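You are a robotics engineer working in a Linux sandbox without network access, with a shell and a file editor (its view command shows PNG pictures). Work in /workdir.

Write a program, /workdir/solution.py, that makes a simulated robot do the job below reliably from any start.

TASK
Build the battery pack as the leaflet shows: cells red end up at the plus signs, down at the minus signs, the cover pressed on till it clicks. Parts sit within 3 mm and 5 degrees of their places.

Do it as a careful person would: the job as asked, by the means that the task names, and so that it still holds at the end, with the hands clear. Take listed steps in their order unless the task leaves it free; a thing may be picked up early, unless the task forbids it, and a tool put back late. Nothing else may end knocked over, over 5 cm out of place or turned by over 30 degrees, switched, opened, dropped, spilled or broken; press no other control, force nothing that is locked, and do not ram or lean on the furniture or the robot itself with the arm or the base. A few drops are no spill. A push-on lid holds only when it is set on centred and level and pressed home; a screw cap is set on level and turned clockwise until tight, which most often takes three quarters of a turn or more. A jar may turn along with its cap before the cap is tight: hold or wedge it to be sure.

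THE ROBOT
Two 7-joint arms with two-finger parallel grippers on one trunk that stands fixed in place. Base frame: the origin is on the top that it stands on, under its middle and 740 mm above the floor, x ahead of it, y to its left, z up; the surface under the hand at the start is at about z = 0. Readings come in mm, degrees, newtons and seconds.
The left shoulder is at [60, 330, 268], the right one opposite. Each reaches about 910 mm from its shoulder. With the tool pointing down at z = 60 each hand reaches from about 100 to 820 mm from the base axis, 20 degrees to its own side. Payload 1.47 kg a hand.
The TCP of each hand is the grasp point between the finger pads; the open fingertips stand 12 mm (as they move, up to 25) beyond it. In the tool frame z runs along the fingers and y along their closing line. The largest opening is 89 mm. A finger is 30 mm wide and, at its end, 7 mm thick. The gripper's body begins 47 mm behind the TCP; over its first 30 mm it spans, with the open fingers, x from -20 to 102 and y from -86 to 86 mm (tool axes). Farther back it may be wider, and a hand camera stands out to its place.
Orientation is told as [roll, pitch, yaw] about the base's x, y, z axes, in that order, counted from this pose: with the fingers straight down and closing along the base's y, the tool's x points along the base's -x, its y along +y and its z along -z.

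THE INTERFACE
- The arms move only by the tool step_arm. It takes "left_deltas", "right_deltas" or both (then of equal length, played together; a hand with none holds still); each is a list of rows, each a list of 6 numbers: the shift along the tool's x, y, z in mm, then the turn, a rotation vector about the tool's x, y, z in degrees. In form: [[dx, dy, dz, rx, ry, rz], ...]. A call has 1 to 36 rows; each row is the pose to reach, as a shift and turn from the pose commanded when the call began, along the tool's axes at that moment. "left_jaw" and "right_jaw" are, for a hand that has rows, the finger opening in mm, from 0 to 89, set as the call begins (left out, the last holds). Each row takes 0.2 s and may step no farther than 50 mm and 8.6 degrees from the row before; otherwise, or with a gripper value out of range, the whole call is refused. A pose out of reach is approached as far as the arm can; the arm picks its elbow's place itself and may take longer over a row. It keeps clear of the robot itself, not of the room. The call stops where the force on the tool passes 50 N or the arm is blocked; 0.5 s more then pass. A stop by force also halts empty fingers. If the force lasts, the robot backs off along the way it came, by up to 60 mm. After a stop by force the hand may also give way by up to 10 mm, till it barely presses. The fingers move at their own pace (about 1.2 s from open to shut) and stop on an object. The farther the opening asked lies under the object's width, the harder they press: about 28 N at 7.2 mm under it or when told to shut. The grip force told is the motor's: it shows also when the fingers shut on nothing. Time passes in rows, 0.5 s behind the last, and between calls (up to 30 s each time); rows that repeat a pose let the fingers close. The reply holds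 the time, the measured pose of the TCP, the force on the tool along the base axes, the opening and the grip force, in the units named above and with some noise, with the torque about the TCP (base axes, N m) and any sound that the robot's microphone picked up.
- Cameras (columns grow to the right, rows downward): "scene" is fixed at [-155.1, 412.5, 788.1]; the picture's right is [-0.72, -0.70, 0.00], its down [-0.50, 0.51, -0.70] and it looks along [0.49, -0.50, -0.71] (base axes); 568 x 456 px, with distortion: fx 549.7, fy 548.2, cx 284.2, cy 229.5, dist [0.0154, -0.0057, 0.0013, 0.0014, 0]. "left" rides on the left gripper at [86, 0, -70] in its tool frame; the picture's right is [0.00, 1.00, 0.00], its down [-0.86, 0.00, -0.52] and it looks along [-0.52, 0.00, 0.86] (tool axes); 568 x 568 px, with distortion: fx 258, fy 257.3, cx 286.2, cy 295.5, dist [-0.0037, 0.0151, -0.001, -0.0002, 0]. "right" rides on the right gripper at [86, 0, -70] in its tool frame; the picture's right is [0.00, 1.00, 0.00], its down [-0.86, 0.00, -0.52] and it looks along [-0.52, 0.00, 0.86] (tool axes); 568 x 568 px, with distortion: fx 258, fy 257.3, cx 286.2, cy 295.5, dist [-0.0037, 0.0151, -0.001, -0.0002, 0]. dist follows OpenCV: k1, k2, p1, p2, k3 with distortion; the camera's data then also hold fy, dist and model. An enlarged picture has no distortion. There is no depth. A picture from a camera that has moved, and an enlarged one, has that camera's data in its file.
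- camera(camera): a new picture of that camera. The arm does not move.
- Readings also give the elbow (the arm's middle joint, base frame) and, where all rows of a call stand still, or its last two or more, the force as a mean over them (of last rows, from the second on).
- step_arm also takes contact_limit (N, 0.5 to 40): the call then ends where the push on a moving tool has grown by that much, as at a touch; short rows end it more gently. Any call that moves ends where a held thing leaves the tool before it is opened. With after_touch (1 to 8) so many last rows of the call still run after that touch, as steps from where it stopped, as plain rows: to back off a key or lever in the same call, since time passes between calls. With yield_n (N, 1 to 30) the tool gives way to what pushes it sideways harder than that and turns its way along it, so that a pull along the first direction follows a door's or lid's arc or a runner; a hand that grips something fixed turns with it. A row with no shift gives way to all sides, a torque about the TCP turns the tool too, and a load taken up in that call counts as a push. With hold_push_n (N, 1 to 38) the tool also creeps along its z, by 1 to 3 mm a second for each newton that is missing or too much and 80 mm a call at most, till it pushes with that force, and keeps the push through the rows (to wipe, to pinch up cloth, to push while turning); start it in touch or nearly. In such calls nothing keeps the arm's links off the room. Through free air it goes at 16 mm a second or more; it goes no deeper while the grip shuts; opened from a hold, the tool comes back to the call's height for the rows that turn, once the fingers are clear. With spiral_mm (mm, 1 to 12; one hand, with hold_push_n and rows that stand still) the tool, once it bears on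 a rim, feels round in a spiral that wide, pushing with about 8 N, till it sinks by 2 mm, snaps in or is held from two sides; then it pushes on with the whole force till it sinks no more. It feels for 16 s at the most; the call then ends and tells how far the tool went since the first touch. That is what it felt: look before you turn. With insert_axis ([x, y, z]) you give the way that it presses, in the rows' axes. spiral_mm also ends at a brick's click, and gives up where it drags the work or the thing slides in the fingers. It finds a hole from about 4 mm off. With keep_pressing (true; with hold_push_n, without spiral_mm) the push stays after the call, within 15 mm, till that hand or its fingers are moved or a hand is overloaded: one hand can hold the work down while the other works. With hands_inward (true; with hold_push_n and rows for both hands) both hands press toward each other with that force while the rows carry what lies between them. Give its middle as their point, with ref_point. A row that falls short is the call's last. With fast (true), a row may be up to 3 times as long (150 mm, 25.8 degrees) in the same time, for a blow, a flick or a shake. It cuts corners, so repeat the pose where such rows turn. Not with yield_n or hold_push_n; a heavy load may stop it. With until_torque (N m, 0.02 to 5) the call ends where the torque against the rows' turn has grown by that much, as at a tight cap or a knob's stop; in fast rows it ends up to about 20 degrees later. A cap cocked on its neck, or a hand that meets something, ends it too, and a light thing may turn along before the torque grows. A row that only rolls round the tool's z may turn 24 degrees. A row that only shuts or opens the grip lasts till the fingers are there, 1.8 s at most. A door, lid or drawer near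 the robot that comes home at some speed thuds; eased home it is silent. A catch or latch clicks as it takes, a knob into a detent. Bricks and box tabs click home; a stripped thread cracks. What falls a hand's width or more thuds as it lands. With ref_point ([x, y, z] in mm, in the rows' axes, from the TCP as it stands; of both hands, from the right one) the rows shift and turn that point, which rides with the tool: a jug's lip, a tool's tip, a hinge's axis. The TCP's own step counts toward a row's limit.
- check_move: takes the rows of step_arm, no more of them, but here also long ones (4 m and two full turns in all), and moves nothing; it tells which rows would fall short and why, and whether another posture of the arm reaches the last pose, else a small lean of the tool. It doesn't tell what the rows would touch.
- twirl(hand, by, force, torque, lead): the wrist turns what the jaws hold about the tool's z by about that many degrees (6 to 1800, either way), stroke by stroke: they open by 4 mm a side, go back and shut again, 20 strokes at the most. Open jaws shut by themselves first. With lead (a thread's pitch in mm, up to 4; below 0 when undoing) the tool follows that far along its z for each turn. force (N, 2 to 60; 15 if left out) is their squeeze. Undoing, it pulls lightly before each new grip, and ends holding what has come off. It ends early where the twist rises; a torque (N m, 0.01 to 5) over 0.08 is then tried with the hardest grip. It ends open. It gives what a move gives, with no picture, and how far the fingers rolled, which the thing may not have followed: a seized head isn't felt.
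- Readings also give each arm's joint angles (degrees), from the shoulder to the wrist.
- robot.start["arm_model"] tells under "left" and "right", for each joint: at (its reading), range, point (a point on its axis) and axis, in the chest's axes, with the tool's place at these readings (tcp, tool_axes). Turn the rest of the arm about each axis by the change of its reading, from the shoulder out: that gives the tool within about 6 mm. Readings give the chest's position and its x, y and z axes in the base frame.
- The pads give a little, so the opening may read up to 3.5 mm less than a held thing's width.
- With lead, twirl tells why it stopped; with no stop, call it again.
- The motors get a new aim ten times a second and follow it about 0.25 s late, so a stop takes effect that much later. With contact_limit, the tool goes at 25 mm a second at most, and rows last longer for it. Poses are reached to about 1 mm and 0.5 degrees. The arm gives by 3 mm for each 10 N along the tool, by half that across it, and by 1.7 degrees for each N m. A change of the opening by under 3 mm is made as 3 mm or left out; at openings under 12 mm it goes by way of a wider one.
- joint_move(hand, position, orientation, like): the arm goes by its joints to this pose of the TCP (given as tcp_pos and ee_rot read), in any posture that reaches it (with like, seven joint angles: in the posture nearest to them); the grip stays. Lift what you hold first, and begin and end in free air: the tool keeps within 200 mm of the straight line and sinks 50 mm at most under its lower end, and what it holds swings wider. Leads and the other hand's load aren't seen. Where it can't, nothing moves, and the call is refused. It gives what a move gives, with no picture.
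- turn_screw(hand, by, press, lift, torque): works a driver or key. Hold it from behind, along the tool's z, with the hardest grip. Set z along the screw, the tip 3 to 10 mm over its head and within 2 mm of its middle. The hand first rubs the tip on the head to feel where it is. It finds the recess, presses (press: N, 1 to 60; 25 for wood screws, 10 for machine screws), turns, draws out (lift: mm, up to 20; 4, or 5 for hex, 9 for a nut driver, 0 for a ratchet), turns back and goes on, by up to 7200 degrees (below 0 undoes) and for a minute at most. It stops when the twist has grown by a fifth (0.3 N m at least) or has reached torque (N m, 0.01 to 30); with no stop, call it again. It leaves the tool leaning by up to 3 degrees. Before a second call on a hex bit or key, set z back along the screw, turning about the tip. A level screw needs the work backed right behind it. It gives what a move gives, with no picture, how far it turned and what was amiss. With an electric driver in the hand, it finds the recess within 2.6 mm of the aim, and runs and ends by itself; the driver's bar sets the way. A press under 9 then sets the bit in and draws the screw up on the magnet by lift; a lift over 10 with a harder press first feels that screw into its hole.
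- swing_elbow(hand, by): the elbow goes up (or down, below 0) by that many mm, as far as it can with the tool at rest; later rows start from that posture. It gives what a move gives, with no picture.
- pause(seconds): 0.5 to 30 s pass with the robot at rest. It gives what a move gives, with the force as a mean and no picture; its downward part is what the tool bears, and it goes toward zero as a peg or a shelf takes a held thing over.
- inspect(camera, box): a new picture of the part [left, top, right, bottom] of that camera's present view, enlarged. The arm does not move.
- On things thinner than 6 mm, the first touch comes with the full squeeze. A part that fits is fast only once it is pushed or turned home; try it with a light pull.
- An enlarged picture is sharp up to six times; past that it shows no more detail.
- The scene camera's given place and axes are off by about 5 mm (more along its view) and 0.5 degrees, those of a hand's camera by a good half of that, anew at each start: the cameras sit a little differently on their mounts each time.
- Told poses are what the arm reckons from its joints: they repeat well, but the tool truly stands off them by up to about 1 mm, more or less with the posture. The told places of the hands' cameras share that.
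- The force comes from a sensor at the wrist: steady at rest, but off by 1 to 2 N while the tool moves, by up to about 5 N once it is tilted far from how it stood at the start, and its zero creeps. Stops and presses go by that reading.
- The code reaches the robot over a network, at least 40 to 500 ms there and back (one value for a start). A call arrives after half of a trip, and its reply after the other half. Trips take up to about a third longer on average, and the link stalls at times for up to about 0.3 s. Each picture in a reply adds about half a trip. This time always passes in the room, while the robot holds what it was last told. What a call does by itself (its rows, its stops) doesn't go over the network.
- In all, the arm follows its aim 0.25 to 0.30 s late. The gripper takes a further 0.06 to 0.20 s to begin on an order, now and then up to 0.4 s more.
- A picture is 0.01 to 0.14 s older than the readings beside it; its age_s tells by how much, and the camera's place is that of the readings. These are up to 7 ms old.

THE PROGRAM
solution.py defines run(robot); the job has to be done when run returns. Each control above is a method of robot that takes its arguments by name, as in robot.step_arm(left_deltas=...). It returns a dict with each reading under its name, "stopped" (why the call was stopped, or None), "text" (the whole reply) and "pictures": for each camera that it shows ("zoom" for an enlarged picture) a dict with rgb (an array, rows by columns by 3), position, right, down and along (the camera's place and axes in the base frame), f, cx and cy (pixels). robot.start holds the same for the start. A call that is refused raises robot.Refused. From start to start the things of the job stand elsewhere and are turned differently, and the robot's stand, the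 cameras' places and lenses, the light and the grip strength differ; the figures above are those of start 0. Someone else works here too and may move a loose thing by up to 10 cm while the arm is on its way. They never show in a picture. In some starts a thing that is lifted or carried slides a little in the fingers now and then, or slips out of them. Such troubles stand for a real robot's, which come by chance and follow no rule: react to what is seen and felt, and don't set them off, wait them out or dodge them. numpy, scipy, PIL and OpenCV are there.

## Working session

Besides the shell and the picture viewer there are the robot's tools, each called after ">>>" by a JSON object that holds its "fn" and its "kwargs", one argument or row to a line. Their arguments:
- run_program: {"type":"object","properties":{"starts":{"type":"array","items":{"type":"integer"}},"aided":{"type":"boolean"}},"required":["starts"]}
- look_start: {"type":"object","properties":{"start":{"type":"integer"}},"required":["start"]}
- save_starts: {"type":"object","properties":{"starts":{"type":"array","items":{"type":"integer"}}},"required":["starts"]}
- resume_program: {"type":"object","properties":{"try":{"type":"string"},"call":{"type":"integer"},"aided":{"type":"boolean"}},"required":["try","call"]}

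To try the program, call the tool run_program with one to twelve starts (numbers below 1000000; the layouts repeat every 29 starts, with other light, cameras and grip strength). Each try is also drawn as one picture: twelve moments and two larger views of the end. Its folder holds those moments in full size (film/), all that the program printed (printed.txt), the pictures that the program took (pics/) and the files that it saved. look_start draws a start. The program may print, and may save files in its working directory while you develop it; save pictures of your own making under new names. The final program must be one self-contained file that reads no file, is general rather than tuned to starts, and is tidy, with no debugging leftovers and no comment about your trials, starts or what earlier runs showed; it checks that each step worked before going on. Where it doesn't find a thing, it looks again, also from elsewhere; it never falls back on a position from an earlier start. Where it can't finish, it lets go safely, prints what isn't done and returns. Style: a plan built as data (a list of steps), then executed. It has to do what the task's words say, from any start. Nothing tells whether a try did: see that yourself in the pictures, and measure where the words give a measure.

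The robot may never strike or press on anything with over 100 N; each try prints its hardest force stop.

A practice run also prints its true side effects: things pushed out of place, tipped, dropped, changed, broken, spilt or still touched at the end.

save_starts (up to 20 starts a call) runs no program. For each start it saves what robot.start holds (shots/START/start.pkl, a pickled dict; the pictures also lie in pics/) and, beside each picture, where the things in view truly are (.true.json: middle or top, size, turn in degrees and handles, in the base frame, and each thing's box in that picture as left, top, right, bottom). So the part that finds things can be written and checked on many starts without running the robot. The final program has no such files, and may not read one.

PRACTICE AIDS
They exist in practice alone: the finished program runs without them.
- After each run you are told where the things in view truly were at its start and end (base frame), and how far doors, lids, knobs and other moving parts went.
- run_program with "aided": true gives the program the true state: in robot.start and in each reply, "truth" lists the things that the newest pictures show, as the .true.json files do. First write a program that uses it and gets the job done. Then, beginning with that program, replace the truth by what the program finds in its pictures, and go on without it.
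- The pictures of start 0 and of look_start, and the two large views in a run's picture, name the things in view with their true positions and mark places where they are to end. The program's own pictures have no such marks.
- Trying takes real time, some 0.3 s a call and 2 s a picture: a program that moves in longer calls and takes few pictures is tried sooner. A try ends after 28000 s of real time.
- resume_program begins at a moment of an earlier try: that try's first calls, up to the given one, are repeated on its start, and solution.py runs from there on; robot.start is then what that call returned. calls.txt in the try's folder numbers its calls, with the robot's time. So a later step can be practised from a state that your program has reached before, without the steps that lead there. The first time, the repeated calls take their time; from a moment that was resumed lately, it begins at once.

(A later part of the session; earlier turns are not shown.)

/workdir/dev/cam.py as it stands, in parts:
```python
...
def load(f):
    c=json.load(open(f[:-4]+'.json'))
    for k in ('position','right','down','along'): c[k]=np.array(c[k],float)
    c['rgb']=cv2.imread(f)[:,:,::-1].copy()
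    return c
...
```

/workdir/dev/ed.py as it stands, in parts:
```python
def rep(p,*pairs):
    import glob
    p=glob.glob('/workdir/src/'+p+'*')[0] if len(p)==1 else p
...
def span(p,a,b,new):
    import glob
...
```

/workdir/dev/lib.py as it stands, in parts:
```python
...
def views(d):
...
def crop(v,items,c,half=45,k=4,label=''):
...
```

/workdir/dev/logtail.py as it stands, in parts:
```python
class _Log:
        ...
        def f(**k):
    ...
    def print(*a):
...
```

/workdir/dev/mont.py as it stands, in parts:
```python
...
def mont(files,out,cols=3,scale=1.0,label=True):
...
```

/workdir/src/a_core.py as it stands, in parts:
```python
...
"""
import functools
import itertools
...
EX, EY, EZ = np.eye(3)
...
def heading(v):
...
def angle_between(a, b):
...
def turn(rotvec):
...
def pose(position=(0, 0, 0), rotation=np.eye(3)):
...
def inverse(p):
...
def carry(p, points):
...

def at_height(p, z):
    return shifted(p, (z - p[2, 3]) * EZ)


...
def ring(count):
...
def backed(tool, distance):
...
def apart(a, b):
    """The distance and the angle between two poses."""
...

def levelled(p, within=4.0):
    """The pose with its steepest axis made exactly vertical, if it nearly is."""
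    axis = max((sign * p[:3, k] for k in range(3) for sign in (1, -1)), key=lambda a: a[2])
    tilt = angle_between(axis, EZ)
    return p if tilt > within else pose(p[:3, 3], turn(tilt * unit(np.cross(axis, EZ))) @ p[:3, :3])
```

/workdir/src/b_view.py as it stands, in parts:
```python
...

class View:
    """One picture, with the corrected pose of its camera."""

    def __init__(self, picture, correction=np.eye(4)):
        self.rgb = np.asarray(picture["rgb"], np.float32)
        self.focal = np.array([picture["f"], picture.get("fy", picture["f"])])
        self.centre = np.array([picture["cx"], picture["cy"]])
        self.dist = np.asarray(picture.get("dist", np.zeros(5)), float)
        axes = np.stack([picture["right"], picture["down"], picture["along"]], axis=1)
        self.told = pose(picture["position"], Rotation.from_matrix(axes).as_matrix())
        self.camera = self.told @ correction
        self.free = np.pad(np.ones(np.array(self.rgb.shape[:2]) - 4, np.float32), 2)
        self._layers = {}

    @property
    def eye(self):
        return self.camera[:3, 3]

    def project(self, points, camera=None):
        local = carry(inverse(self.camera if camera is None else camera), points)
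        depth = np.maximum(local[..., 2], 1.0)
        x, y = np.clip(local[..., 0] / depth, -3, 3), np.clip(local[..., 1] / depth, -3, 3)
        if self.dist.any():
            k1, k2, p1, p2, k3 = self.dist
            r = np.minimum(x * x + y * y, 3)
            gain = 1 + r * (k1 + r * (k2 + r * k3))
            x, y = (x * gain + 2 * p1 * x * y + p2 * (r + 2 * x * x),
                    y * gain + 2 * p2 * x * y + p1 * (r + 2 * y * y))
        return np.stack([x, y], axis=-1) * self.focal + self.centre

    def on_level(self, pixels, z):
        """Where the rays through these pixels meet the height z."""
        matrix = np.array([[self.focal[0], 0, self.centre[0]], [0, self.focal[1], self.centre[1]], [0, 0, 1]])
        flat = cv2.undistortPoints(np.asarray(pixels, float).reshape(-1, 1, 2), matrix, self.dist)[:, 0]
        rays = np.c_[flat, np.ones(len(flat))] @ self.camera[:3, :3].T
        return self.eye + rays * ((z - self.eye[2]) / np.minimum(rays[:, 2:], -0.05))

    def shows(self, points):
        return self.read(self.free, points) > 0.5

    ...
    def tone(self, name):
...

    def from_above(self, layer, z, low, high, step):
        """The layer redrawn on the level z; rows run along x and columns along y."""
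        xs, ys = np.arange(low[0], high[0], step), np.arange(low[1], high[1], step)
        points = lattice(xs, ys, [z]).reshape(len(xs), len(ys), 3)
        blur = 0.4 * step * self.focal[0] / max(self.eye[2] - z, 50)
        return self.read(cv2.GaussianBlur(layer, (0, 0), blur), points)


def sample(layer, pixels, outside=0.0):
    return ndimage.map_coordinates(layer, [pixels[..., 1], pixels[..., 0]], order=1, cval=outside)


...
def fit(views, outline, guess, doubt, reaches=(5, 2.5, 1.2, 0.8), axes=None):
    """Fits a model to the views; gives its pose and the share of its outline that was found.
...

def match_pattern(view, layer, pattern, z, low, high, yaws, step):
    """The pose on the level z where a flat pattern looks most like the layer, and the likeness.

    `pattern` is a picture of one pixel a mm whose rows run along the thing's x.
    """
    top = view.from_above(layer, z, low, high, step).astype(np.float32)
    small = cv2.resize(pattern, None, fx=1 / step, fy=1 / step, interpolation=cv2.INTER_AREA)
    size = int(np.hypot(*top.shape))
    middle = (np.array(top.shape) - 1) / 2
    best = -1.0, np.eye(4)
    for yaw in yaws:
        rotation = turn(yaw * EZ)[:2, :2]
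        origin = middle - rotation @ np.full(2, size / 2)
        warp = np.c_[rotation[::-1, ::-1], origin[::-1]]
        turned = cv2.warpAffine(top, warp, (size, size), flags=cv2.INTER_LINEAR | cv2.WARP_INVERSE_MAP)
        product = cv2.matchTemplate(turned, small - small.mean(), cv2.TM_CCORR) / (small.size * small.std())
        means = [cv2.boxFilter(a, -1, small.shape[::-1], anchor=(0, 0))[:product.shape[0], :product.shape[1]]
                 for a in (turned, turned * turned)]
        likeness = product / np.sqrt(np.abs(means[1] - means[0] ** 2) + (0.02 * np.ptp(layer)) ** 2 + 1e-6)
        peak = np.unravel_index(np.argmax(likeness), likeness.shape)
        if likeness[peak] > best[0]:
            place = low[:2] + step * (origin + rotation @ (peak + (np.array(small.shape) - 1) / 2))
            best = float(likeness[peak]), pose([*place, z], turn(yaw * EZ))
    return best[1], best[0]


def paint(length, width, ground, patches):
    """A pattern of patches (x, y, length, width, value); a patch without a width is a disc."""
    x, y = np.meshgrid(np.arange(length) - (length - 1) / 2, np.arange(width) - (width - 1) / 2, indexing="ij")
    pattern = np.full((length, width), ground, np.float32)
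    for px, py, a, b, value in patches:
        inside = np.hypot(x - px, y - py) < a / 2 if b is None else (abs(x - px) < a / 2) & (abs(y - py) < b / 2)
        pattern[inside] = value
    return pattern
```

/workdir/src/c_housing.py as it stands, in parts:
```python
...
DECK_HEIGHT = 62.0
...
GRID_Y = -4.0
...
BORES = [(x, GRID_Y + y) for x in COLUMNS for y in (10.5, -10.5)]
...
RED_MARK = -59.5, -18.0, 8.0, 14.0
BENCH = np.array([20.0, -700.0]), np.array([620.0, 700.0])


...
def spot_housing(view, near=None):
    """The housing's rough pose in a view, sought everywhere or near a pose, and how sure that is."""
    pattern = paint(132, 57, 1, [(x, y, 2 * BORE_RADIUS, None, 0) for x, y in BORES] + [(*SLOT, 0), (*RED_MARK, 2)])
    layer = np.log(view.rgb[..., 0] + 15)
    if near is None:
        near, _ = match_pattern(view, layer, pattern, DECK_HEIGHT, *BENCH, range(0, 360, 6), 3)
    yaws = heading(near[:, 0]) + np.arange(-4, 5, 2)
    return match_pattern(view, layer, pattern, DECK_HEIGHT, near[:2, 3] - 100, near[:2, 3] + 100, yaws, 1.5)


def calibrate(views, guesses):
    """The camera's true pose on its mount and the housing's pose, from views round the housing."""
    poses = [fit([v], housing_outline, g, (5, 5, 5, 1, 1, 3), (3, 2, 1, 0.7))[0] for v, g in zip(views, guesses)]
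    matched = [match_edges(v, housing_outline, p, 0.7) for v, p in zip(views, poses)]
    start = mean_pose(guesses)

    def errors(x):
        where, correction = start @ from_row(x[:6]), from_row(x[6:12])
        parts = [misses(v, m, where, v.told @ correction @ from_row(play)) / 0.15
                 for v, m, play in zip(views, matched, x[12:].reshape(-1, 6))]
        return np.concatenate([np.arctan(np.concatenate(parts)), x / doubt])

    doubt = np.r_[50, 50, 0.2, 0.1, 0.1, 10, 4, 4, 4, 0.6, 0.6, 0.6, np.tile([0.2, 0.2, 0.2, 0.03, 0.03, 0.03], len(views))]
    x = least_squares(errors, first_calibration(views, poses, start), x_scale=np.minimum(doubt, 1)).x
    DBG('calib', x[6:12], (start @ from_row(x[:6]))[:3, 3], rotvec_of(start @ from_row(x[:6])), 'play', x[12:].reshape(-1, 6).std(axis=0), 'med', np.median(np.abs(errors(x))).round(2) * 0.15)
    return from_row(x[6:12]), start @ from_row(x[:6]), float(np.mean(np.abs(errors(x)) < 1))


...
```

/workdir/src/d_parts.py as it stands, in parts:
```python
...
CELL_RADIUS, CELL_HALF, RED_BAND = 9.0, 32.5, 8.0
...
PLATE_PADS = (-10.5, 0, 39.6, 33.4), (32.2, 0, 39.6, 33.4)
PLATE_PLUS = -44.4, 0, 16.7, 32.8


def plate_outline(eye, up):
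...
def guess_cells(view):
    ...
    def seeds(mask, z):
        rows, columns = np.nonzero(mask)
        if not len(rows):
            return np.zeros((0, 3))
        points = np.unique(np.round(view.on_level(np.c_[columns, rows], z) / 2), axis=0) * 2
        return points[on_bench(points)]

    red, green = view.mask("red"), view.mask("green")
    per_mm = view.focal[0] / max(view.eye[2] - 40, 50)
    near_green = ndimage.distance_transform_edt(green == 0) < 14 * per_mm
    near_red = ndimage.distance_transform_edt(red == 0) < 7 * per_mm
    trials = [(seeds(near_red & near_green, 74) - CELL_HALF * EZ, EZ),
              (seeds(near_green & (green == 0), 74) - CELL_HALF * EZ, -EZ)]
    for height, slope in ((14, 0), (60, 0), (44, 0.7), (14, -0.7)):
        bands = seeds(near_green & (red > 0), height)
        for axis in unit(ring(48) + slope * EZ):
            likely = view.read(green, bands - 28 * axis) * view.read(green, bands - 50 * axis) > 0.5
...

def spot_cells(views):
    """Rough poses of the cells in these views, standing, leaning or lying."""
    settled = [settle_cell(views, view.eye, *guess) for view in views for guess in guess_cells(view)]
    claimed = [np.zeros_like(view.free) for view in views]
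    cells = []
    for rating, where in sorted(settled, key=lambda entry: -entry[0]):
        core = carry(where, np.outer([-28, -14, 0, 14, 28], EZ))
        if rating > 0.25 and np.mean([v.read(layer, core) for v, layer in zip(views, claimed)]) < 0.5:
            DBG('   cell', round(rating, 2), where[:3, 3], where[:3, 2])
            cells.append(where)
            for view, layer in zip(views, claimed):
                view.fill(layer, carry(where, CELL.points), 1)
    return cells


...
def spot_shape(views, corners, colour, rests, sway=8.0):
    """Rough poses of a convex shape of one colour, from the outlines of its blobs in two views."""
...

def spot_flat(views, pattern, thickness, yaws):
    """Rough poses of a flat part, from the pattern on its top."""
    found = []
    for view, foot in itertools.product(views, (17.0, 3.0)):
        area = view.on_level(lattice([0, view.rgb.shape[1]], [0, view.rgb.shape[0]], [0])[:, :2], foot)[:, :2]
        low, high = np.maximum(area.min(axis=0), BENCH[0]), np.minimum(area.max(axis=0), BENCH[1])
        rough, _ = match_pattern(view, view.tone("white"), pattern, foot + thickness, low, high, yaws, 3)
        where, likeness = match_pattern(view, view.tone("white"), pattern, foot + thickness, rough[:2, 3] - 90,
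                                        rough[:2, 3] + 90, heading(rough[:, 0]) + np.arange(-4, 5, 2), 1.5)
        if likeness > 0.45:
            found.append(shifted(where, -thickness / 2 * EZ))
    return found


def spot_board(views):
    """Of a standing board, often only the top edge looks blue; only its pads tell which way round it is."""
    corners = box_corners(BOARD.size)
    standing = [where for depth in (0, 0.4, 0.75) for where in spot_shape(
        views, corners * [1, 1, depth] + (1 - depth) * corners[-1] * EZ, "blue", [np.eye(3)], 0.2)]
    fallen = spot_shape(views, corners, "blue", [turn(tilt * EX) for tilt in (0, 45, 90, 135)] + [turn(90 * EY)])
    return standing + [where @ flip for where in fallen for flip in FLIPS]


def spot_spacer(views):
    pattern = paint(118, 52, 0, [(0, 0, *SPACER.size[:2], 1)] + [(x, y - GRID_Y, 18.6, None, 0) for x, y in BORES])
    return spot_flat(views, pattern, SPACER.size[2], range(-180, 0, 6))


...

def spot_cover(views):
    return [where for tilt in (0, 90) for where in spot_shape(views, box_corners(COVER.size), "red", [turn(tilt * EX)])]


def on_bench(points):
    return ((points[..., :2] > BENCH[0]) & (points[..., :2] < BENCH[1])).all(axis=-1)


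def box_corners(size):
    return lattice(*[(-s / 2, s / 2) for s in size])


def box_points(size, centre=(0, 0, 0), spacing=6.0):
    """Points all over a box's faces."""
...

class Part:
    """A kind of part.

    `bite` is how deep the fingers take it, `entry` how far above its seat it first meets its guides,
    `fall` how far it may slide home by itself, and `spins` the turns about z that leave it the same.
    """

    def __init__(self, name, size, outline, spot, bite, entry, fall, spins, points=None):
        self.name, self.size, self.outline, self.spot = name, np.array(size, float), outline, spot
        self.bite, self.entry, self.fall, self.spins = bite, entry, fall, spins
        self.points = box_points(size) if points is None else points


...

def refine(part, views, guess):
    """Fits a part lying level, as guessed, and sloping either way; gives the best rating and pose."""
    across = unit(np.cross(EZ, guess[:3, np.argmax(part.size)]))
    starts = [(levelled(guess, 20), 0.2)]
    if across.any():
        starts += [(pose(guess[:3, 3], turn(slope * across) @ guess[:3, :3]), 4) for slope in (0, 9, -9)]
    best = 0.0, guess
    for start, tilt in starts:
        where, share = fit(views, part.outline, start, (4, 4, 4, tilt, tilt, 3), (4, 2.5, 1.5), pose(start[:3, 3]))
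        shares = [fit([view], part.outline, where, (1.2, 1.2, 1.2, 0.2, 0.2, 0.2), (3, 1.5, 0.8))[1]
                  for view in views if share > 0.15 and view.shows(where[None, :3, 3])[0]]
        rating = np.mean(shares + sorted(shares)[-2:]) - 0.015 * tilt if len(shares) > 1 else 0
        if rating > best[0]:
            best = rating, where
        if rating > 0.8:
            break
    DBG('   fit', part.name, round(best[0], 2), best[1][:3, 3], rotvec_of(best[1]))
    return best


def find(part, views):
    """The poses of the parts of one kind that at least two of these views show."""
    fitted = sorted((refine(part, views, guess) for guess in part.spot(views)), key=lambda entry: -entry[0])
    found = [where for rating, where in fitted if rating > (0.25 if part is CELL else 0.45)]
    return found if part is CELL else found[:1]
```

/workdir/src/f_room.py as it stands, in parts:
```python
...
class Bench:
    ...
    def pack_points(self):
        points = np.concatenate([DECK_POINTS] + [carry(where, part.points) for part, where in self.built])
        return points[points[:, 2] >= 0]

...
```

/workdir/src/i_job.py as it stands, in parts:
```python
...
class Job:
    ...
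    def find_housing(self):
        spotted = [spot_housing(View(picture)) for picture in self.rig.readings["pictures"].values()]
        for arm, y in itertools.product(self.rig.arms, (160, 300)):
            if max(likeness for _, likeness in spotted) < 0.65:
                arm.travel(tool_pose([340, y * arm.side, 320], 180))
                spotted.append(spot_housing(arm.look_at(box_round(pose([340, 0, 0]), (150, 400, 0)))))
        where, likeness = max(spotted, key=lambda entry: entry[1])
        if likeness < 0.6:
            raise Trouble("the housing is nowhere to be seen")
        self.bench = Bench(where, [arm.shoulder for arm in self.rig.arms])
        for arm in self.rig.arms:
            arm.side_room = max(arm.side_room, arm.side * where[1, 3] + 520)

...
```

View /workdir/view/a.png

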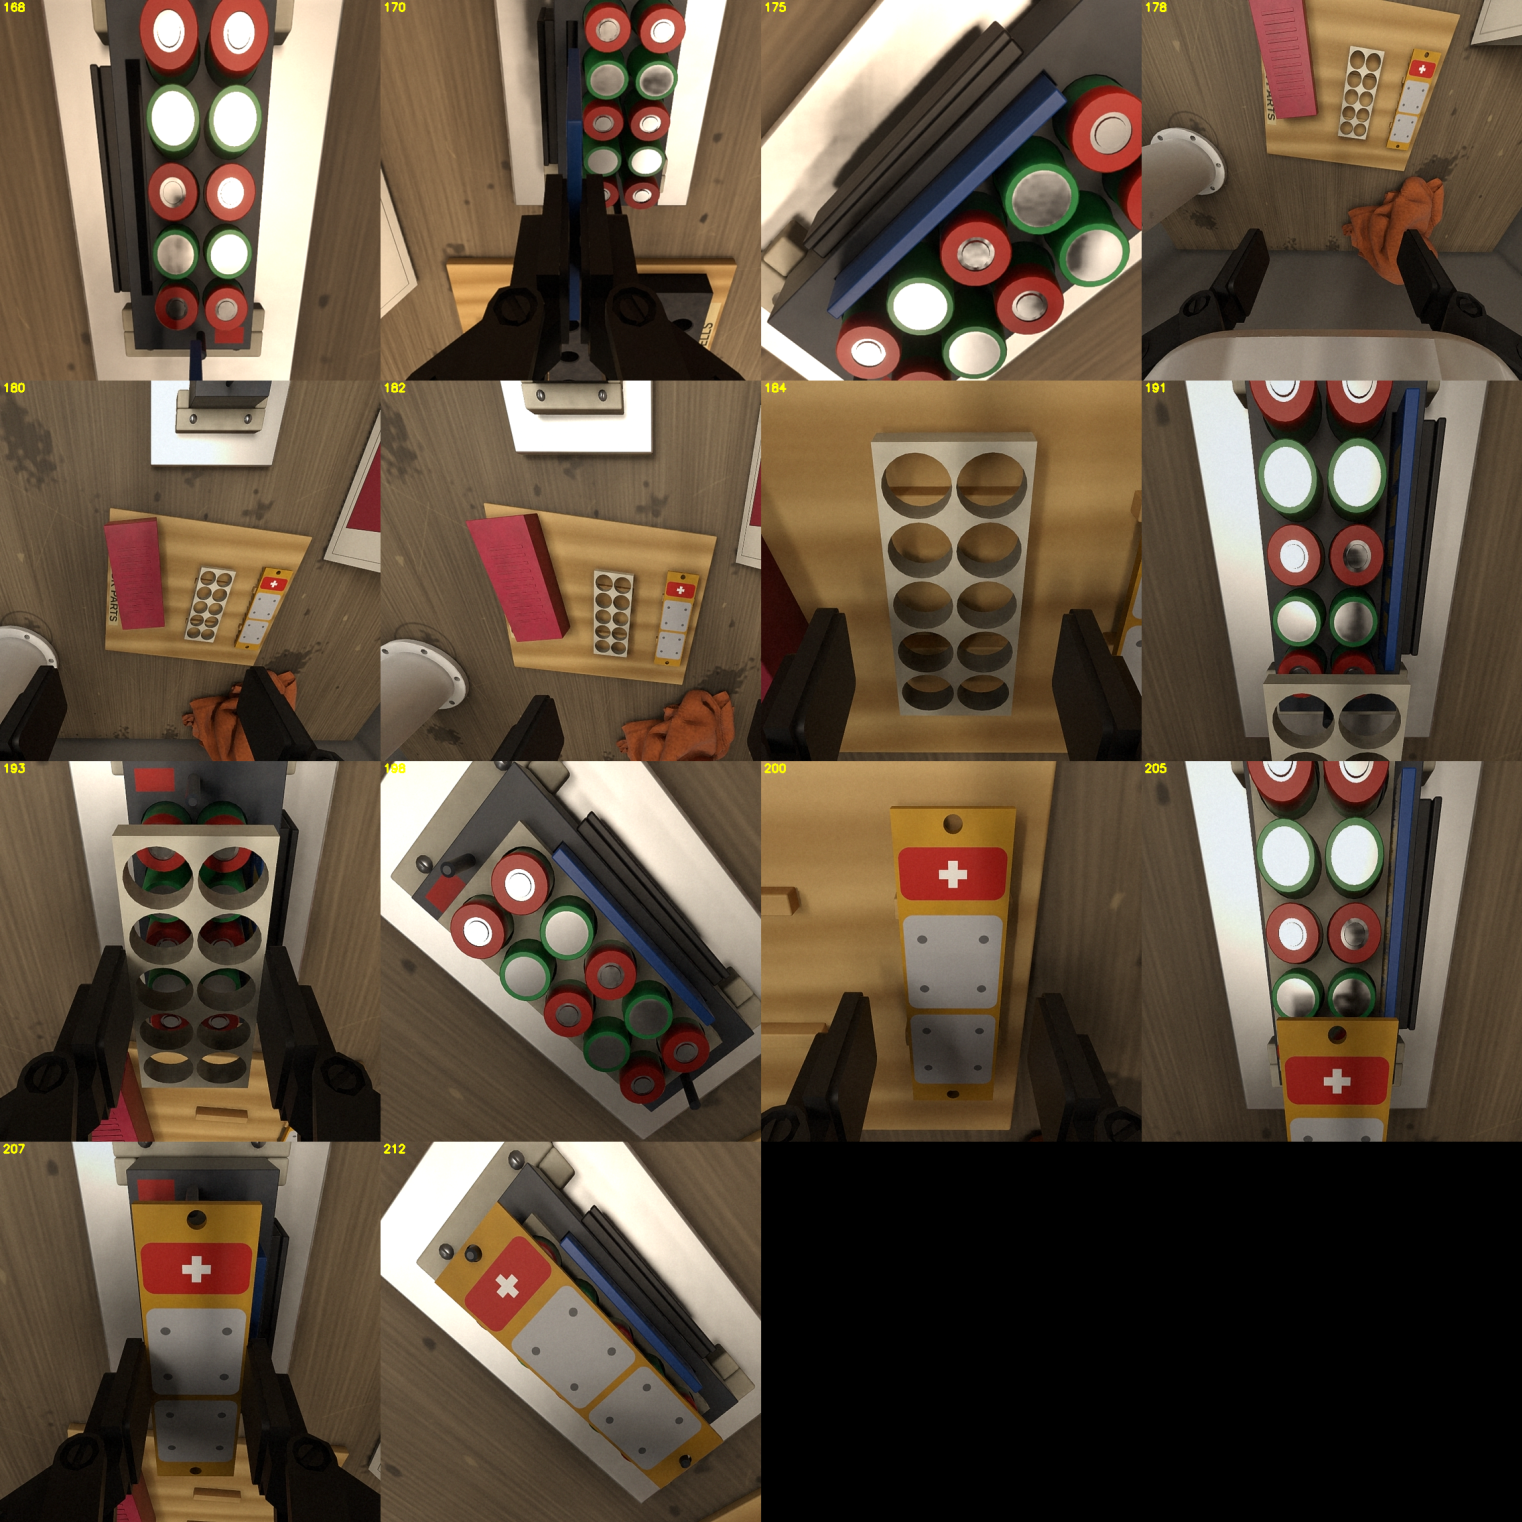

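```bash
cd /workdir && rm -rf src_bak1 && cp -r src src_bak1 && cd dev && cat ed.py && cat > e1.py <<'E'
from ed import *
span('b','class View:','    def shows(self','''class View:
    """One picture without distortion, with the corrected pose of its camera."""

    def __init__(self, picture, correction=np.eye(4)):
        self.focal = picture["f"]
        self.matrix = np.array([[self.focal, 0, picture["cx"]], [0, picture.get("fy", self.focal), picture["cy"]], EZ])
        self.rgb = np.asarray(picture["rgb"], np.float32)
        if np.any(picture.get("dist", 0)):
            self.rgb = cv2.undistort(self.rgb, self.matrix, np.asarray(picture["dist"], float))
        self.size = np.array(self.rgb.shape[1::-1])
        axes = np.stack([picture["right"], picture["down"], picture["along"]], axis=1)
        self.told = pose(picture["position"], Rotation.from_matrix(axes).as_matrix())
        self.camera = self.told @ correction
        self.eye = self.camera[:3, 3]
        self.free = np.pad(np.ones(self.size[::-1] - 4, np.float32), 2)
        self._layers = {}

    def project(self, points, camera=None):
        local = carry(inverse(self.camera if camera is None else camera), points)
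        slopes = np.clip(local[..., :2] / np.maximum(local[..., 2:], 1.0), -3, 3)
        return slopes * self.matrix.diagonal()[:2] + self.matrix[:2, 2]

    def on_level(self, pixels, z):
        """Where the rays through these pixels meet the height z."""
        pixels = np.reshape(pixels, (-1, 2))
        rays = np.c_[pixels, np.ones(len(pixels))] @ (self.camera[:3, :3] @ np.linalg.inv(self.matrix)).T
        return self.eye + rays * ((z - self.eye[2]) / np.minimum(rays[:, 2:], -0.05))

''')
span('b','    def from_above(','\n\ndef sample(','''    def on_plane(self, layer, plane, reach, step):
        """The layer redrawn round a pose on its plane; rows run along its x and columns along its y."""
        spread = np.array([[0, step, -reach], [step, 0, -reach], EZ])
        warp = self.matrix @ (inverse(self.camera) @ plane)[:3, [0, 1, 3]] @ spread
        return cv2.warpPerspective(layer, warp, (int(2 * reach / step),) * 2,
                                   flags=cv2.INTER_LINEAR | cv2.WARP_INVERSE_MAP)
''')
span('b','def match_pattern(','def paint(','''def match_pattern(view, layer, pattern, planes, reach, step):
    """On each plane, how like the layer a flat pattern looks at best, and at which pose; the best come first.

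    `pattern` is a picture of one pixel a mm whose rows run along the thing's x.
    """
    small = cv2.resize(pattern, None, fx=1 / step, fy=1 / step, interpolation=cv2.INTER_AREA)
    small = (small - small.mean()) / (small.size * small.std())
    grain = (0.02 * np.ptp(layer)) ** 2 + 1e-6
    layer = cv2.GaussianBlur(layer, (0, 0), 0.4 * step * view.focal / max(view.eye[2] - 50, 50))
    found = []
    for plane in planes:
        flat = view.on_plane(layer, plane, reach, step)
        product = cv2.matchTemplate(flat, small, cv2.TM_CCORR)
        mean, square = (cv2.boxFilter(a, -1, small.shape[::-1], anchor=(0, 0))[:len(product), :product.shape[1]]
                        for a in (flat, flat * flat))
        _, likeness, _, peak = cv2.minMaxLoc(product / np.sqrt(np.abs(square - mean * mean) + grain))
        where = plane @ pose([*(step * (peak[::-1] + (np.array(small.shape) - 1) / 2) - reach), 0])
        found.append((likeness * on_bench(where[:3, 3]), where))
    return best_first(found)


''')
rep('b','view.focal[0]','view.focal')
rep('a','def levelled(','''def best_first(rated):
    return sorted(rated, key=lambda entry: -entry[0])


def on_bench(points):
    return ((points > (20, -700, -15)) & (points < (620, 700, 130))).all(axis=-1)


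def levelled(''')
rep('c','BENCH = np.array([20.0, -700.0]), np.array([620.0, 700.0])\n','')
span('c','    if near is None:','\n\ndef calibrate','''    if near is None:
        _, near = match_pattern(view, layer, pattern, spun(pose([320, 0, DECK_HEIGHT]), range(0, 360, 6)), 540, 3)[0]
    return match_pattern(view, layer, pattern, spun(near, range(-4, 5, 2)), 110, 1.5)[0]
''')
rep('c','''"""The housing's rough pose in a view, sought everywhere or near a pose, and how sure that is."""''','''"""How surely a view shows the housing, sought everywhere or near a pose, and its rough pose."""''')
rep('a','def at_height(','''def spun(p, angles):
    """The pose turned about its own z by each of the angles."""
    return [p @ pose(rotation=turn(angle * EZ)) for angle in angles]


def at_height(''')
span('d','def spot_flat(','def spot_board(','''def spot_flat(pattern, yaws, part, views):
    """Rough poses of a flat part that lies low and level, from the pattern on its top."""
    found = []
    for view, foot in itertools.product(views, (17.0, 3.0)):
        middle = view.on_level(view.size / 2, foot + part.size[2])[0]
        _, rough = match_pattern(view, view.tone("white"), pattern, spun(pose(middle), yaws), 300, 3)[0]
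        likeness, top = match_pattern(view, view.tone("white"), pattern, spun(rough, range(-4, 5, 2)), 90, 1.5)[0]
        if likeness > 0.45:
            found.append(backed(top, part.size[2] / 2))
    return found


def spot_leaning(pattern, yaws, part, views):
    """Rough poses of a flat part at any height and slope, from the pattern on its top."""
    slopes = [a * EY for a in (0, -20, 20, -40, 40, -58, 58)] + [a * EX for a in (-35, 35, -62, 62)]
    found = []
    for view in views:
        middle, planes = view.on_level(view.size / 2, 50)[0], []
        for rotation in (turn(yaw * EZ) @ turn(slope) for yaw in yaws for slope in slopes):
            normal = rotation[:, 2]
            offsets = (view.eye - middle) @ normal - 90 * 1.13 ** np.arange(13)
            planes += [pose(middle + offset * normal, rotation) for offset in offsets
                       if abs(offset) < 60 + 90 * np.hypot(*normal[:2])]
        tops = []
        for likeness, top in match_pattern(view, np.log(view.tone("white") + 25), pattern, planes, 210, 3)[:60]:
            if len(tops) < 8 and all((apart(top, other) > (15, 15)).any() for other in tops):
                tops.append(top)
                guess = backed(top, part.size[2] / 2)
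                found.append(fit([view], part.outline, guess, (15, 15, 15, 10, 10, 5), (4, 3, 2, 1.2, 0.8))[::-1])
                DBG('    lean', round(likeness, 2), round(found[-1][0], 2), top[:3, 3], top[:3, 2], found[-1][1][:3, 3], found[-1][1][:3, 2])
    return [where for _, where in best_first(found)[:3]]


''')
span('d','def spot_spacer(','def spot_cover','')
span('d','def on_bench(','def box_corners','')
E
python3 e1.py; cd ..; grep -n "focal\[0\]\|spot_housing\|\.spot\b\|rgb.shape\|\.centre\|lambda entry: -entry" src/*.py
```

```text
def rep(p,*pairs):
    import glob
    p=glob.glob('/workdir/src/'+p+'*')[0] if len(p)==1 else p
    s=open(p).read()
    for a,b in zip(pairs[::2],pairs[1::2]):
        assert s.count(a)==1,(s.count(a),a)
        s=s.replace(a,b)
    open(p,'w').write(s)
def span(p,a,b,new):
    import glob
    p=glob.glob('/workdir/src/'+p+'*')[0]
    s=open(p).read(); assert s.count(a)==1,(s.count(a),a)
    i=s.index(a); j=s.index(b,i+1) if b else len(s)
    open(p,'w').write(s[:i]+new+s[j:])
src/a_core.py:130:    return sorted(rated, key=lambda entry: -entry[0])
src/b_view.py:34:        self.size = np.array(self.rgb.shape[1::-1])
src/c_housing.py:21:def spot_housing(view, near=None):
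src/d_parts.py:111:    per_mm = view.focal[0] / max(view.eye[2] - 40, 50)
src/d_parts.py:127:    for _, centre, axis in sorted(rated, key=lambda entry: -entry[0]):
src/d_parts.py:156:    for rating, where in sorted(settled, key=lambda entry: -entry[0]):
src/d_parts.py:196:                                   * np.linalg.norm(v.eye - where[:3, 3]) / v.focal[0] for v, extent in pair])
src/d_parts.py:269:        self.name, self.size, self.outline, self.spot = name, np.array(size, float), outline, spot
src/d_parts.py:304:    fitted = sorted((refine(part, views, guess) for guess in part.spot(views)), key=lambda entry: -entry[0])
src/g_arm.py:342:        limit = np.array(self.lens.rgb.shape[1::-1])
src/i_job.py:19:        spotted = [spot_housing(View(picture)) for picture in self.rig.readings["pictures"].values()]
src/i_job.py:23:                spotted.append(spot_housing(arm.look_at(box_round(pose([340, 0, 0]), (150, 400, 0)))))
src/i_job.py:61:            guess, likeness = spot_housing(view, self.bench.housing)
src/i_job.py:63:                guess, likeness = spot_housing(view)
```

```bash
cd /workdir/dev && cat > e2.py <<'E'
from ed import *
rep('d','view.focal[0] / max','view.focal / max','v.focal[0] for','v.focal for',
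 'sorted(rated, key=lambda entry: -entry[0])','best_first(rated)','sorted(settled, key=lambda entry: -entry[0])','best_first(settled)',
 'def spot_cells(views):','def spot_cells(part, views):','carry(where, CELL.points)','carry(where, part.points)',
 'def spot_flat(pattern, yaws, part, views):','def spot_flat(part, views):','def spot_leaning(pattern, yaws, part, views):','def spot_leaning(part, views):',
 'def spot_board(views):','def spot_board(part, views):','box_corners(BOARD.size)','box_corners(part.size)',
 '''def spot_cover(views):
    return [where for tilt in (0, 90) for where in spot_shape(views, box_corners(COVER.size), "red", [turn(tilt * EX)])]''',
 '''def spot_cover(part, views):
    return [where for tilt in (0, 90) for where in spot_shape(views, box_corners(part.size), "red", [turn(tilt * EX)])]''',
 '''        middle = view.on_level(view.size / 2, foot + part.size[2])[0]
        _, rough = match_pattern(view, view.tone("white"), pattern, spun(pose(middle), yaws), 300, 3)[0]
        likeness, top = match_pattern(view, view.tone("white"), pattern, spun(rough, range(-4, 5, 2)), 90, 1.5)[0]
''','''        planes = spun(pose(view.on_level(view.size / 2, foot + part.size[2])[0]), range(0, 360 // len(part.spins), 6))
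        _, rough = match_pattern(view, view.tone("white"), part.pattern, planes, 300, 3)[0]
        likeness, top = match_pattern(view, view.tone("white"), part.pattern, spun(rough, range(-4, 5, 2)), 90, 1.5)[0]
''','for yaw in yaws for slope in slopes','for yaw in range(0, 360 // len(part.spins), 9) for slope in slopes',
 '+ 25), pattern, planes','+ 25), part.pattern, planes')
span('d','class Part:','def refine(','''@dataclasses.dataclass(eq=False)
class Part:
    """A kind of part."""

    name: str
    size: np.ndarray
    outline: callable
    spotters: list              # ways to spot it, the quickest first
    bite: float                 # how deep the fingers take it
    entry: float                # how far above its seat it first meets its guides
    fall: float                 # how far it may slide home by itself
    spins: tuple = (0,)         # the turns about z that leave it the same
    pattern: np.ndarray = None  # the look of its top
    points: np.ndarray = None   # points all over its surface

    def __post_init__(self):
        self.size = np.array(self.size, float)
        self.points = box_points(self.size) if self.points is None else self.points


CELL = Part("cell", (18, 18, 65), cell_outline, [spot_cells], bite=12, entry=44, fall=30, spins=range(0, 360, 15),
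            points=np.concatenate([CELL_RADIUS * ring(12) + z * EZ for z in np.linspace(-CELL_HALF, CELL_HALF, 11)]))
BOARD = Part("circuit board", (80, 4, 55), board_outline, [spot_board], bite=14, entry=35, fall=26)
SPACER = Part("spacer", (110, 44, 9), spacer_outline, [spot_flat, spot_leaning], bite=8, entry=21, fall=19,
              spins=(0, 180),
              pattern=paint(118, 52, 0.3, [(0, 0, 110, 44, 1)] + [(x, y - GRID_Y, 18.6, None, 0) for x, y in BORES]))
PLATE = Part("contact plate", (128, 36, 4), plate_outline, [spot_flat, spot_leaning], bite=8.5, entry=8, fall=5,
             pattern=paint(134, 42, 0.3, [(0, 0, 128, 36, 0)] + [(*patch, 1) for patch in PLATE_PADS + PLATE_CROSS]))
COVER = Part("cover", (134, 58, 33), cover_outline, [spot_cover], bite=22, entry=25, fall=0, spins=(0, 180))


''')
rep('d','PLATE_PLUS = -44.4, 0, 16.7, 32.8\n','PLATE_PLUS = -44.4, 0, 16.7, 32.8\nPLATE_CROSS = (-44.4, 0, 9, 3), (-44.4, 0, 3, 9)\n')
span('d','def find(part, views):',None,'''def find(part, views, thorough):
    """The poses of the parts of one kind that at least two of these views show."""
    fitted = []
    for spot in part.spotters if thorough else part.spotters[:1]:
        if not any(rating > 0.75 for rating, _ in fitted):
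            fitted += [refine(part, views, guess) for guess in spot(part, views)]
    found = [where for rating, where in best_first(fitted) if rating > (0.25 if part is CELL else 0.45)]
    return found if part is CELL else found[:1]


''')
rep('g','np.array(self.lens.rgb.shape[1::-1])','self.lens.size')
rep('i','guess, likeness = spot_housing(view, self','likeness, guess = spot_housing(view, self','guess, likeness = spot_housing(view)','likeness, guess = spot_housing(view)',
 'if max(likeness for _, likeness in spotted) < 0.65','if best_first(spotted)[0][0] < 0.65','where, likeness = max(spotted, key=lambda entry: entry[1])','likeness, where = best_first(spotted)[0]')
E
python3 e2.py; cat > t30.py <<'E'
# landings: t30.py name [v] [starts...]
import lib
from lib import *
import sys,time
from multiprocessing import Pool
cv2.setNumThreads(1)
D=[d for f in sorted(glob.glob('dropset*.pkl')) for d in pickle.load(open(f,'rb'))]+[('spacer','015_start19',213,227,None,[335,-225,45],-90,50)]
D=[d for d in D if sys.argv[1] in d[0] and (len(sys.argv)<4 or any(d[1].endswith(a) for a in sys.argv[3:]))]
P={p.name:p for p in (CELL,BOARD,SPACER,PLATE,COVER)}
def one(d):
    out=[]; lib.DBG=lambda *a: out.append(' '.join(map(str,a)))
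    V=views(d[1]); vs=[V[i] for i in sorted(V) if i<=d[3]][-3:]; p=P[d[0]]
    t=time.time(); f=find(p,vs,True); t=time.time()-t
    if d[5] and p is CELL: f=sorted(f,key=lambda w:np.linalg.norm(w[:3,3]-d[5]))[:1]
    best=max([float(l.split()[2+len(p.name.split())-1]) for l in out if l.startswith('   fit')],default=0)
    s=f'{d[1]} {d[5]} {d[6]} {d[7]} | {t:.0f}s {best} '+' '.join(f'{w[:3,3].round()} {heading(w[:,0]):.0f} {angle_between(w[:3,2],EZ):.0f}' for w in f)
    c=f[0][:3,3] if f else np.array(d[5],float); ims=[]
    for v in vs:
        half=int(min(390,80*v.focal/carry(inverse(v.camera),c[None])[0,2]))
        ims.append(cv2.resize(crop(v,[(p.outline,w) for w in f],c,half,128/half,d[1]),(256,256)))
    return '\n'.join((out if sys.argv[2:3]==['v'] else [])+[s]),ims
with Pool(2) as pool: R=pool.map(one,D)
for s,_ in R: print(s)
mont([i for _,ims in R for i in ims],'/workdir/view/a.png',6,1)
E
export OMP_NUM_THREADS=1; python3 t30.py spacer; python3 t30.py plate
```

```text
Traceback (most recent call last):
  File "/workdir/dev/t30.py", line 2, in <module>
    import lib
  File "/workdir/dev/lib.py", line 2, in <module>
    exec(''.join(open(f).read() for f in sorted(glob.glob('/workdir/src/*.py'))))
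    ~~~~^^^^^^^^^^^^^^^^^^^^^^^^^^^^^^^^^^^^^^^^^^^^^^^^^^^^^^^^^^^^^^^^^^^^^^^^^
  File "<string>", line 700, in <module>
NameError: name 'dataclasses' is not defined. Did you forget to import 'dataclasses'?
Traceback (most recent call last):
  File "/workdir/dev/t30.py", line 2, in <module>
    import lib
  File "/workdir/dev/lib.py", line 2, in <module>
    exec(''.join(open(f).read() for f in sorted(glob.glob('/workdir/src/*.py'))))
    ~~~~^^^^^^^^^^^^^^^^^^^^^^^^^^^^^^^^^^^^^^^^^^^^^^^^^^^^^^^^^^^^^^^^^^^^^^^^^
  File "<string>", line 700, in <module>
NameError: name 'dataclasses' is not defined. Did you forget to import 'dataclasses'?
```

```bash
cd /workdir/dev && sed -i 's/^import functools/import dataclasses\nimport functools/' ../src/a_core.py; export OMP_NUM_THREADS=1; python3 t30.py plate; python3 t30.py spacer
```

```text
016_start29 [373, -290, 19] -96 15 | 8s 0.74 [ 373. -291.   20.] -96 15
016_start30 [369, -179, 13] -132 10 | 2s 0.77 [ 370. -179.   13.] -132 9
016_start31 [374, -456, 19] -88 0 | 1s 0.81 [ 376. -457.   20.] -88 0
016_start37 [385, -192, 23] -88 11 | 9s 0.7 [ 385. -193.   24.] -88 11
016_start39 [396, -336, 11] -84 8 | 8s 0.74 [ 395. -336.   11.] -84 7
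016_start42 [420, -247, 14] -86 6 | 9s 0.74 [ 420. -247.   13.] -87 7
016_start43 [297, -25, 38] -94 35 | 7s 0.87 [296. -25.  39.] -94 35
016_start49 [389, -300, 14] -90 6 | 9s 0.75 [ 389. -300.   15.] -90 7
016_start54 [336, -308, 16] -141 0 | 1s 0.8 [ 336. -309.   17.] -141 0
016_start29 [334, -478, 20] -96 3 | 1s 0.95 [ 333. -479.   21.] 84 0
016_start30 [384, -218, 11] 101 174 | 1s 0.93 [ 384. -217.   11.] 101 5
016_start31 [309, -335, 25] -88 12 | 5s 0.9 [ 310. -336.   25.] 92 12
016_start37 [366, -322, 22] -80 0 | 1s 0.97 [ 367. -323.   23.] 100 0
016_start38 [361, -223, 12] -64 8 | 1s 0.94 [ 360. -224.   12.] 116 8
016_start39 [330, -438, 22] -95 0 | 1s 1.0 [ 330. -438.   21.] 85 0
016_start40 [345, -313, 20] -88 7 | 1s 0.93 [ 344. -313.   20.] 92 7
016_start41 [354, -422, 22] -90 0 | 1s 1.0 [ 354. -422.   22.] 89 0
016_start42 [345, -93, 87] -89 4 | 4s 0.82 [344. -93.  87.] 91 4
016_start43 [289, 11, 46] -105 48 | 4s 0.23 
016_start49 [321, -263, 16] -90 3 | 1s 0.92 [ 321. -264.   15.] 91 0
016_start54 [294, -226, 92] -90 5 | 4s 0.88 [ 294. -225.   92.] 90 5
015_start19 [335, -225, 45] -90 50 | 4s 0.74 [ 355. -223.   59.] 86 51
```

```bash
cd /workdir/dev && export OMP_NUM_THREADS=1; python3 t30.py spacer v 43 19 | cut -c1-150
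```

```text
    lean 0.37 0.27 [288.66  36.64  -1.39] [-0.63  0.1   0.77] [290.93  36.93 -16.48] [-0.6   0.12  0.79]
    lean 0.37 0.28 [282.53  25.46   2.08] [0. 0. 1.] [282.7   24.32  -3.14] [ 0.08 -0.01  1.  ]
    lean 0.36 0.24 [284.14  34.32  22.03] [-0.84  0.13  0.53] [289.47  32.33  29.23] [-0.85  0.09  0.51]
    lean 0.35 0.26 [290.33   2.96   2.78] [-0.87  0.14  0.47] [294.4    2.18   0.01] [-0.85  0.12  0.51]
    lean 0.34 0.3 [285.26  25.03   5.81] [ 0.57 -0.09  0.82] [282.45  25.11   0.88] [ 0.47 -0.07  0.88]
    lean 0.34 0.27 [282.53   6.28  24.14] [0.05 0.34 0.94] [282.13   4.3   14.66] [0.09 0.26 0.96]
    lean 0.34 0.23 [293.99   2.38   7.45] [ 0.87 -0.14  0.47] [289.37   2.09   2.59] [ 0.86 -0.16  0.48]
    lean 0.33 0.21 [279.07   3.6   14.46] [-0.05 -0.34  0.94] [278.86   4.98  12.14] [-0.12 -0.3   0.95]
    lean 0.37 0.22 [300.47  88.43  68.43] [0. 0. 1.] [300.16  89.58  67.73] [ 0.05 -0.03  1.  ]
    lean 0.35 0.23 [300.47  96.42 111.21] [-0.   -0.34  0.94] [301.52  96.   100.21] [-0.07 -0.3   0.95]
    lean 0.34 0.23 [299.82 112.43  94.26] [ 0.57 -0.    0.82] [297.31 112.45  89.36] [0.5  0.04 0.87]
    lean 0.33 0.24 [300.47 118.39 118.97] [0.   0.64 0.77] [299.9  115.96 120.37] [0.05 0.65 0.75]
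    lean 0.33 0.23 [279.91  88.43  76.02] [-0.57  0.    0.82] [282.96  88.25  72.93] [-0.61  0.03  0.79]
    lean 0.33 0.17 [300.47 109.42  68.37] [0.   0.34 0.94] [300.52 109.37  67.15] [0.04 0.39 0.92]
    lean 0.33 0.22 [279.84 112.43 102.28] [-0.57  0.    0.82] [283.11 112.15  95.07] [-0.62  0.01  0.79]
    lean 0.33 0.2 [297.47 112.43  95.96] [0. 0. 1.] [297.85 113.11  92.29] [-0.09 -0.07  0.99]
    lean 0.42 0.19 [306.82 111.24  89.81] [ 0.57 -0.    0.82] [304.44 111.21  87.16] [ 0.52 -0.09  0.85]
    lean 0.41 0.25 [291.57  90.24  67.24] [0. 0. 1.] [293.03  91.48  65.65] [-0.01  0.    1.  ]
    lean 0.4 0.2 [300.23  90.48  86.04] [-0.05 -0.34  0.94] [301.37  92.39  83.65] [-0.08 -0.33  0.94]
    lean 0.39 0.2 [314.76 115.71 106.9 ] [-0.05  0.34  0.94] [314.14 113.92 100.62] [-0.02  0.35  0.94]
    lean 0.39 0.23 [297.98 111.24  74.62] [ 0.88 -0.    0.47] [292.67 110.65  70.78] [0.87 0.04 0.49]
    lean 0.39 0.27 [316.1   94.77 111.43] [-0.05 -0.34  0.94] [316.42  95.99 106.42] [-0.05 -0.35  0.94]
    lean 0.39 0.16 [285.57 111.24  94.76] [0. 0. 1.] [284.13 110.99  88.47] [-0.03  0.01  1.  ]
    lean 0.38 0.24 [288.98 108.24  64.33] [ 0.57 -0.    0.82] [286.51 109.08  60.32] [ 0.55 -0.    0.83]
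   fit spacer 0.23 [282.52  25.11   1.58] [22.59 20.74 77.51]
   fit spacer 0.23 [282.57  24.43  -2.63] [ 0.   -0.   82.09]
   fit spacer 0.19 [291.1   37.03 -16.44] [-54.78   6.41 161.26]
016_start43 [289, 11, 46] -105 48 | 4s 0.23 
    lean 0.39 0.77 [ 349.22 -227.91  100.86] [-0.   -0.85  0.53] [ 354.22 -222.99   62.35] [-0.   -0.78  0.63]
    lean 0.38 0.27 [ 365.88 -213.76   -5.99] [0.84 0.13 0.53] [ 360.88 -214.84   -1.36] [0.84 0.15 0.52]
    lean 0.37 0.3 [ 364.59 -195.75   19.74] [0.84 0.13 0.53] [ 360.35 -197.75   23.23] [0.83 0.16 0.53]
    lean 0.34 0.31 [ 361.22 -225.84   24.93] [-0.   -0.34  0.94] [ 361.05 -225.42   19.1 ] [-0.   -0.34  0.94]
    lean 0.33 0.27 [ 356.08 -213.89    2.76] [-0.84  0.13  0.53] [ 359.57 -214.21    1.68] [-0.83  0.1   0.54]
    lean 0.32 0.38 [ 358.22 -209.2    53.44] [-0.   -0.64  0.77] [ 356.63 -207.87   59.21] [-0.01 -0.68  0.73]
    lean 0.32 0.24 [ 368.28 -198.2    39.46] [0.84 0.13 0.53] [ 366.19 -197.08   28.98] [0.83 0.12 0.54]
    lean 0.32 0.31 [ 323.08 -302.82   81.14] [ 0.34 -0.05  0.94] [ 320.26 -303.17   72.78] [ 0.26 -0.03  0.97]
    lean 0.47 0.25 [ 332.72 -138.54   85.98] [-0.57  0.    0.82] [ 335.69 -138.43   82.6 ] [-0.63 -0.    0.78]
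    lean 0.45 0.23 [ 327.26 -135.54   98.6 ] [0. 0. 1.] [ 327.94 -136.2    90.63] [0.04 0.02 1.  ]
    lean 0.43 0.22 [ 336.26 -141.54   71.08] [0. 0. 1.] [ 334.63 -141.03   69.31] [ 0.03 -0.02  1.  ]
    lean 0.4 0.26 [ 343.07 -132.07  116.05] [ 0.05 -0.34  0.94] [ 341.59 -130.94  111.2 ] [ 0.15 -0.34  0.93]
    lean 0.4 0.22 [ 336.26 -139.96   73.24] [0.   0.34 0.94] [ 336.69 -142.18   65.01] [-0.05  0.33  0.94]
    lean 0.4 0.2 [ 328.85 -133.     97.26] [0.05 0.34 0.94] [ 328.18 -134.55   91.08] [0.03 0.33 0.94]
    lean 0.39 0.27 [ 329.97 -135.54   99.  ] [ 0.57 -0.    0.82] [ 327.55 -136.3    94.15] [ 0.58 -0.02  0.82]
    lean 0.39 0.24 [ 324.26 -132.11  119.22] [-0.   -0.34  0.94] [ 325.41 -132.61  107.08] [-0.02 -0.25  0.97]
    lean 0.48 0.2 [ 357.5  -136.04   99.2 ] [0. 0. 1.] [ 357.11 -136.78   91.9 ] [-0.03 -0.01  1.  ]
    lean 0.41 0.22 [ 357.61 -136.04   92.5 ] [ 0.57 -0.    0.82] [ 354.89 -136.24   90.88] [0.57 0.   0.82]
    lean 0.41 0.27 [ 357.5  -136.14   94.42] [0.   0.34 0.94] [ 357.41 -138.08   89.9 ] [0.03 0.31 0.95]
    lean 0.4 0.25 [ 346.74 -139.04   66.51] [ 0.57 -0.    0.82] [ 344.13 -138.05   67.02] [ 0.66 -0.02  0.75]
    lean 0.39 0.23 [ 348.5  -139.04   71.68] [0. 0. 1.] [ 348.66 -138.68   67.07] [-0.11  0.02  0.99]
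    lean 0.38 0.29 [ 359.46 -134.68  106.07] [-0.1   0.63  0.77] [ 360.14 -137.57  101.44] [-0.05  0.65  0.76]
    lean 0.37 0.24 [ 364.67 -136.97  122.62] [-0.05 -0.34  0.94] [ 364.22 -135.34  116.1 ] [-0.07 -0.34  0.94]
    lean 0.37 0.22 [ 359.15 -136.04  103.02] [ 0.88 -0.    0.47] [ 353.91 -136.57   98.27] [0.87 0.01 0.5 ]
   fit spacer 0.74 [ 354.63 -222.83   59.41] [ 40.11 -38.31  81.11]
   fit spacer 0.26 [ 356.9  -207.85   58.64] [ 32.7  -34.09  85.32]
   fit spacer 0.22 [ 361.35 -225.97   19.93] [ 0.01 -0.   87.73]
015_start19 [335, -225, 45] -90 50 | 4s 0.74 [ 355. -223.   59.] 86 51
```

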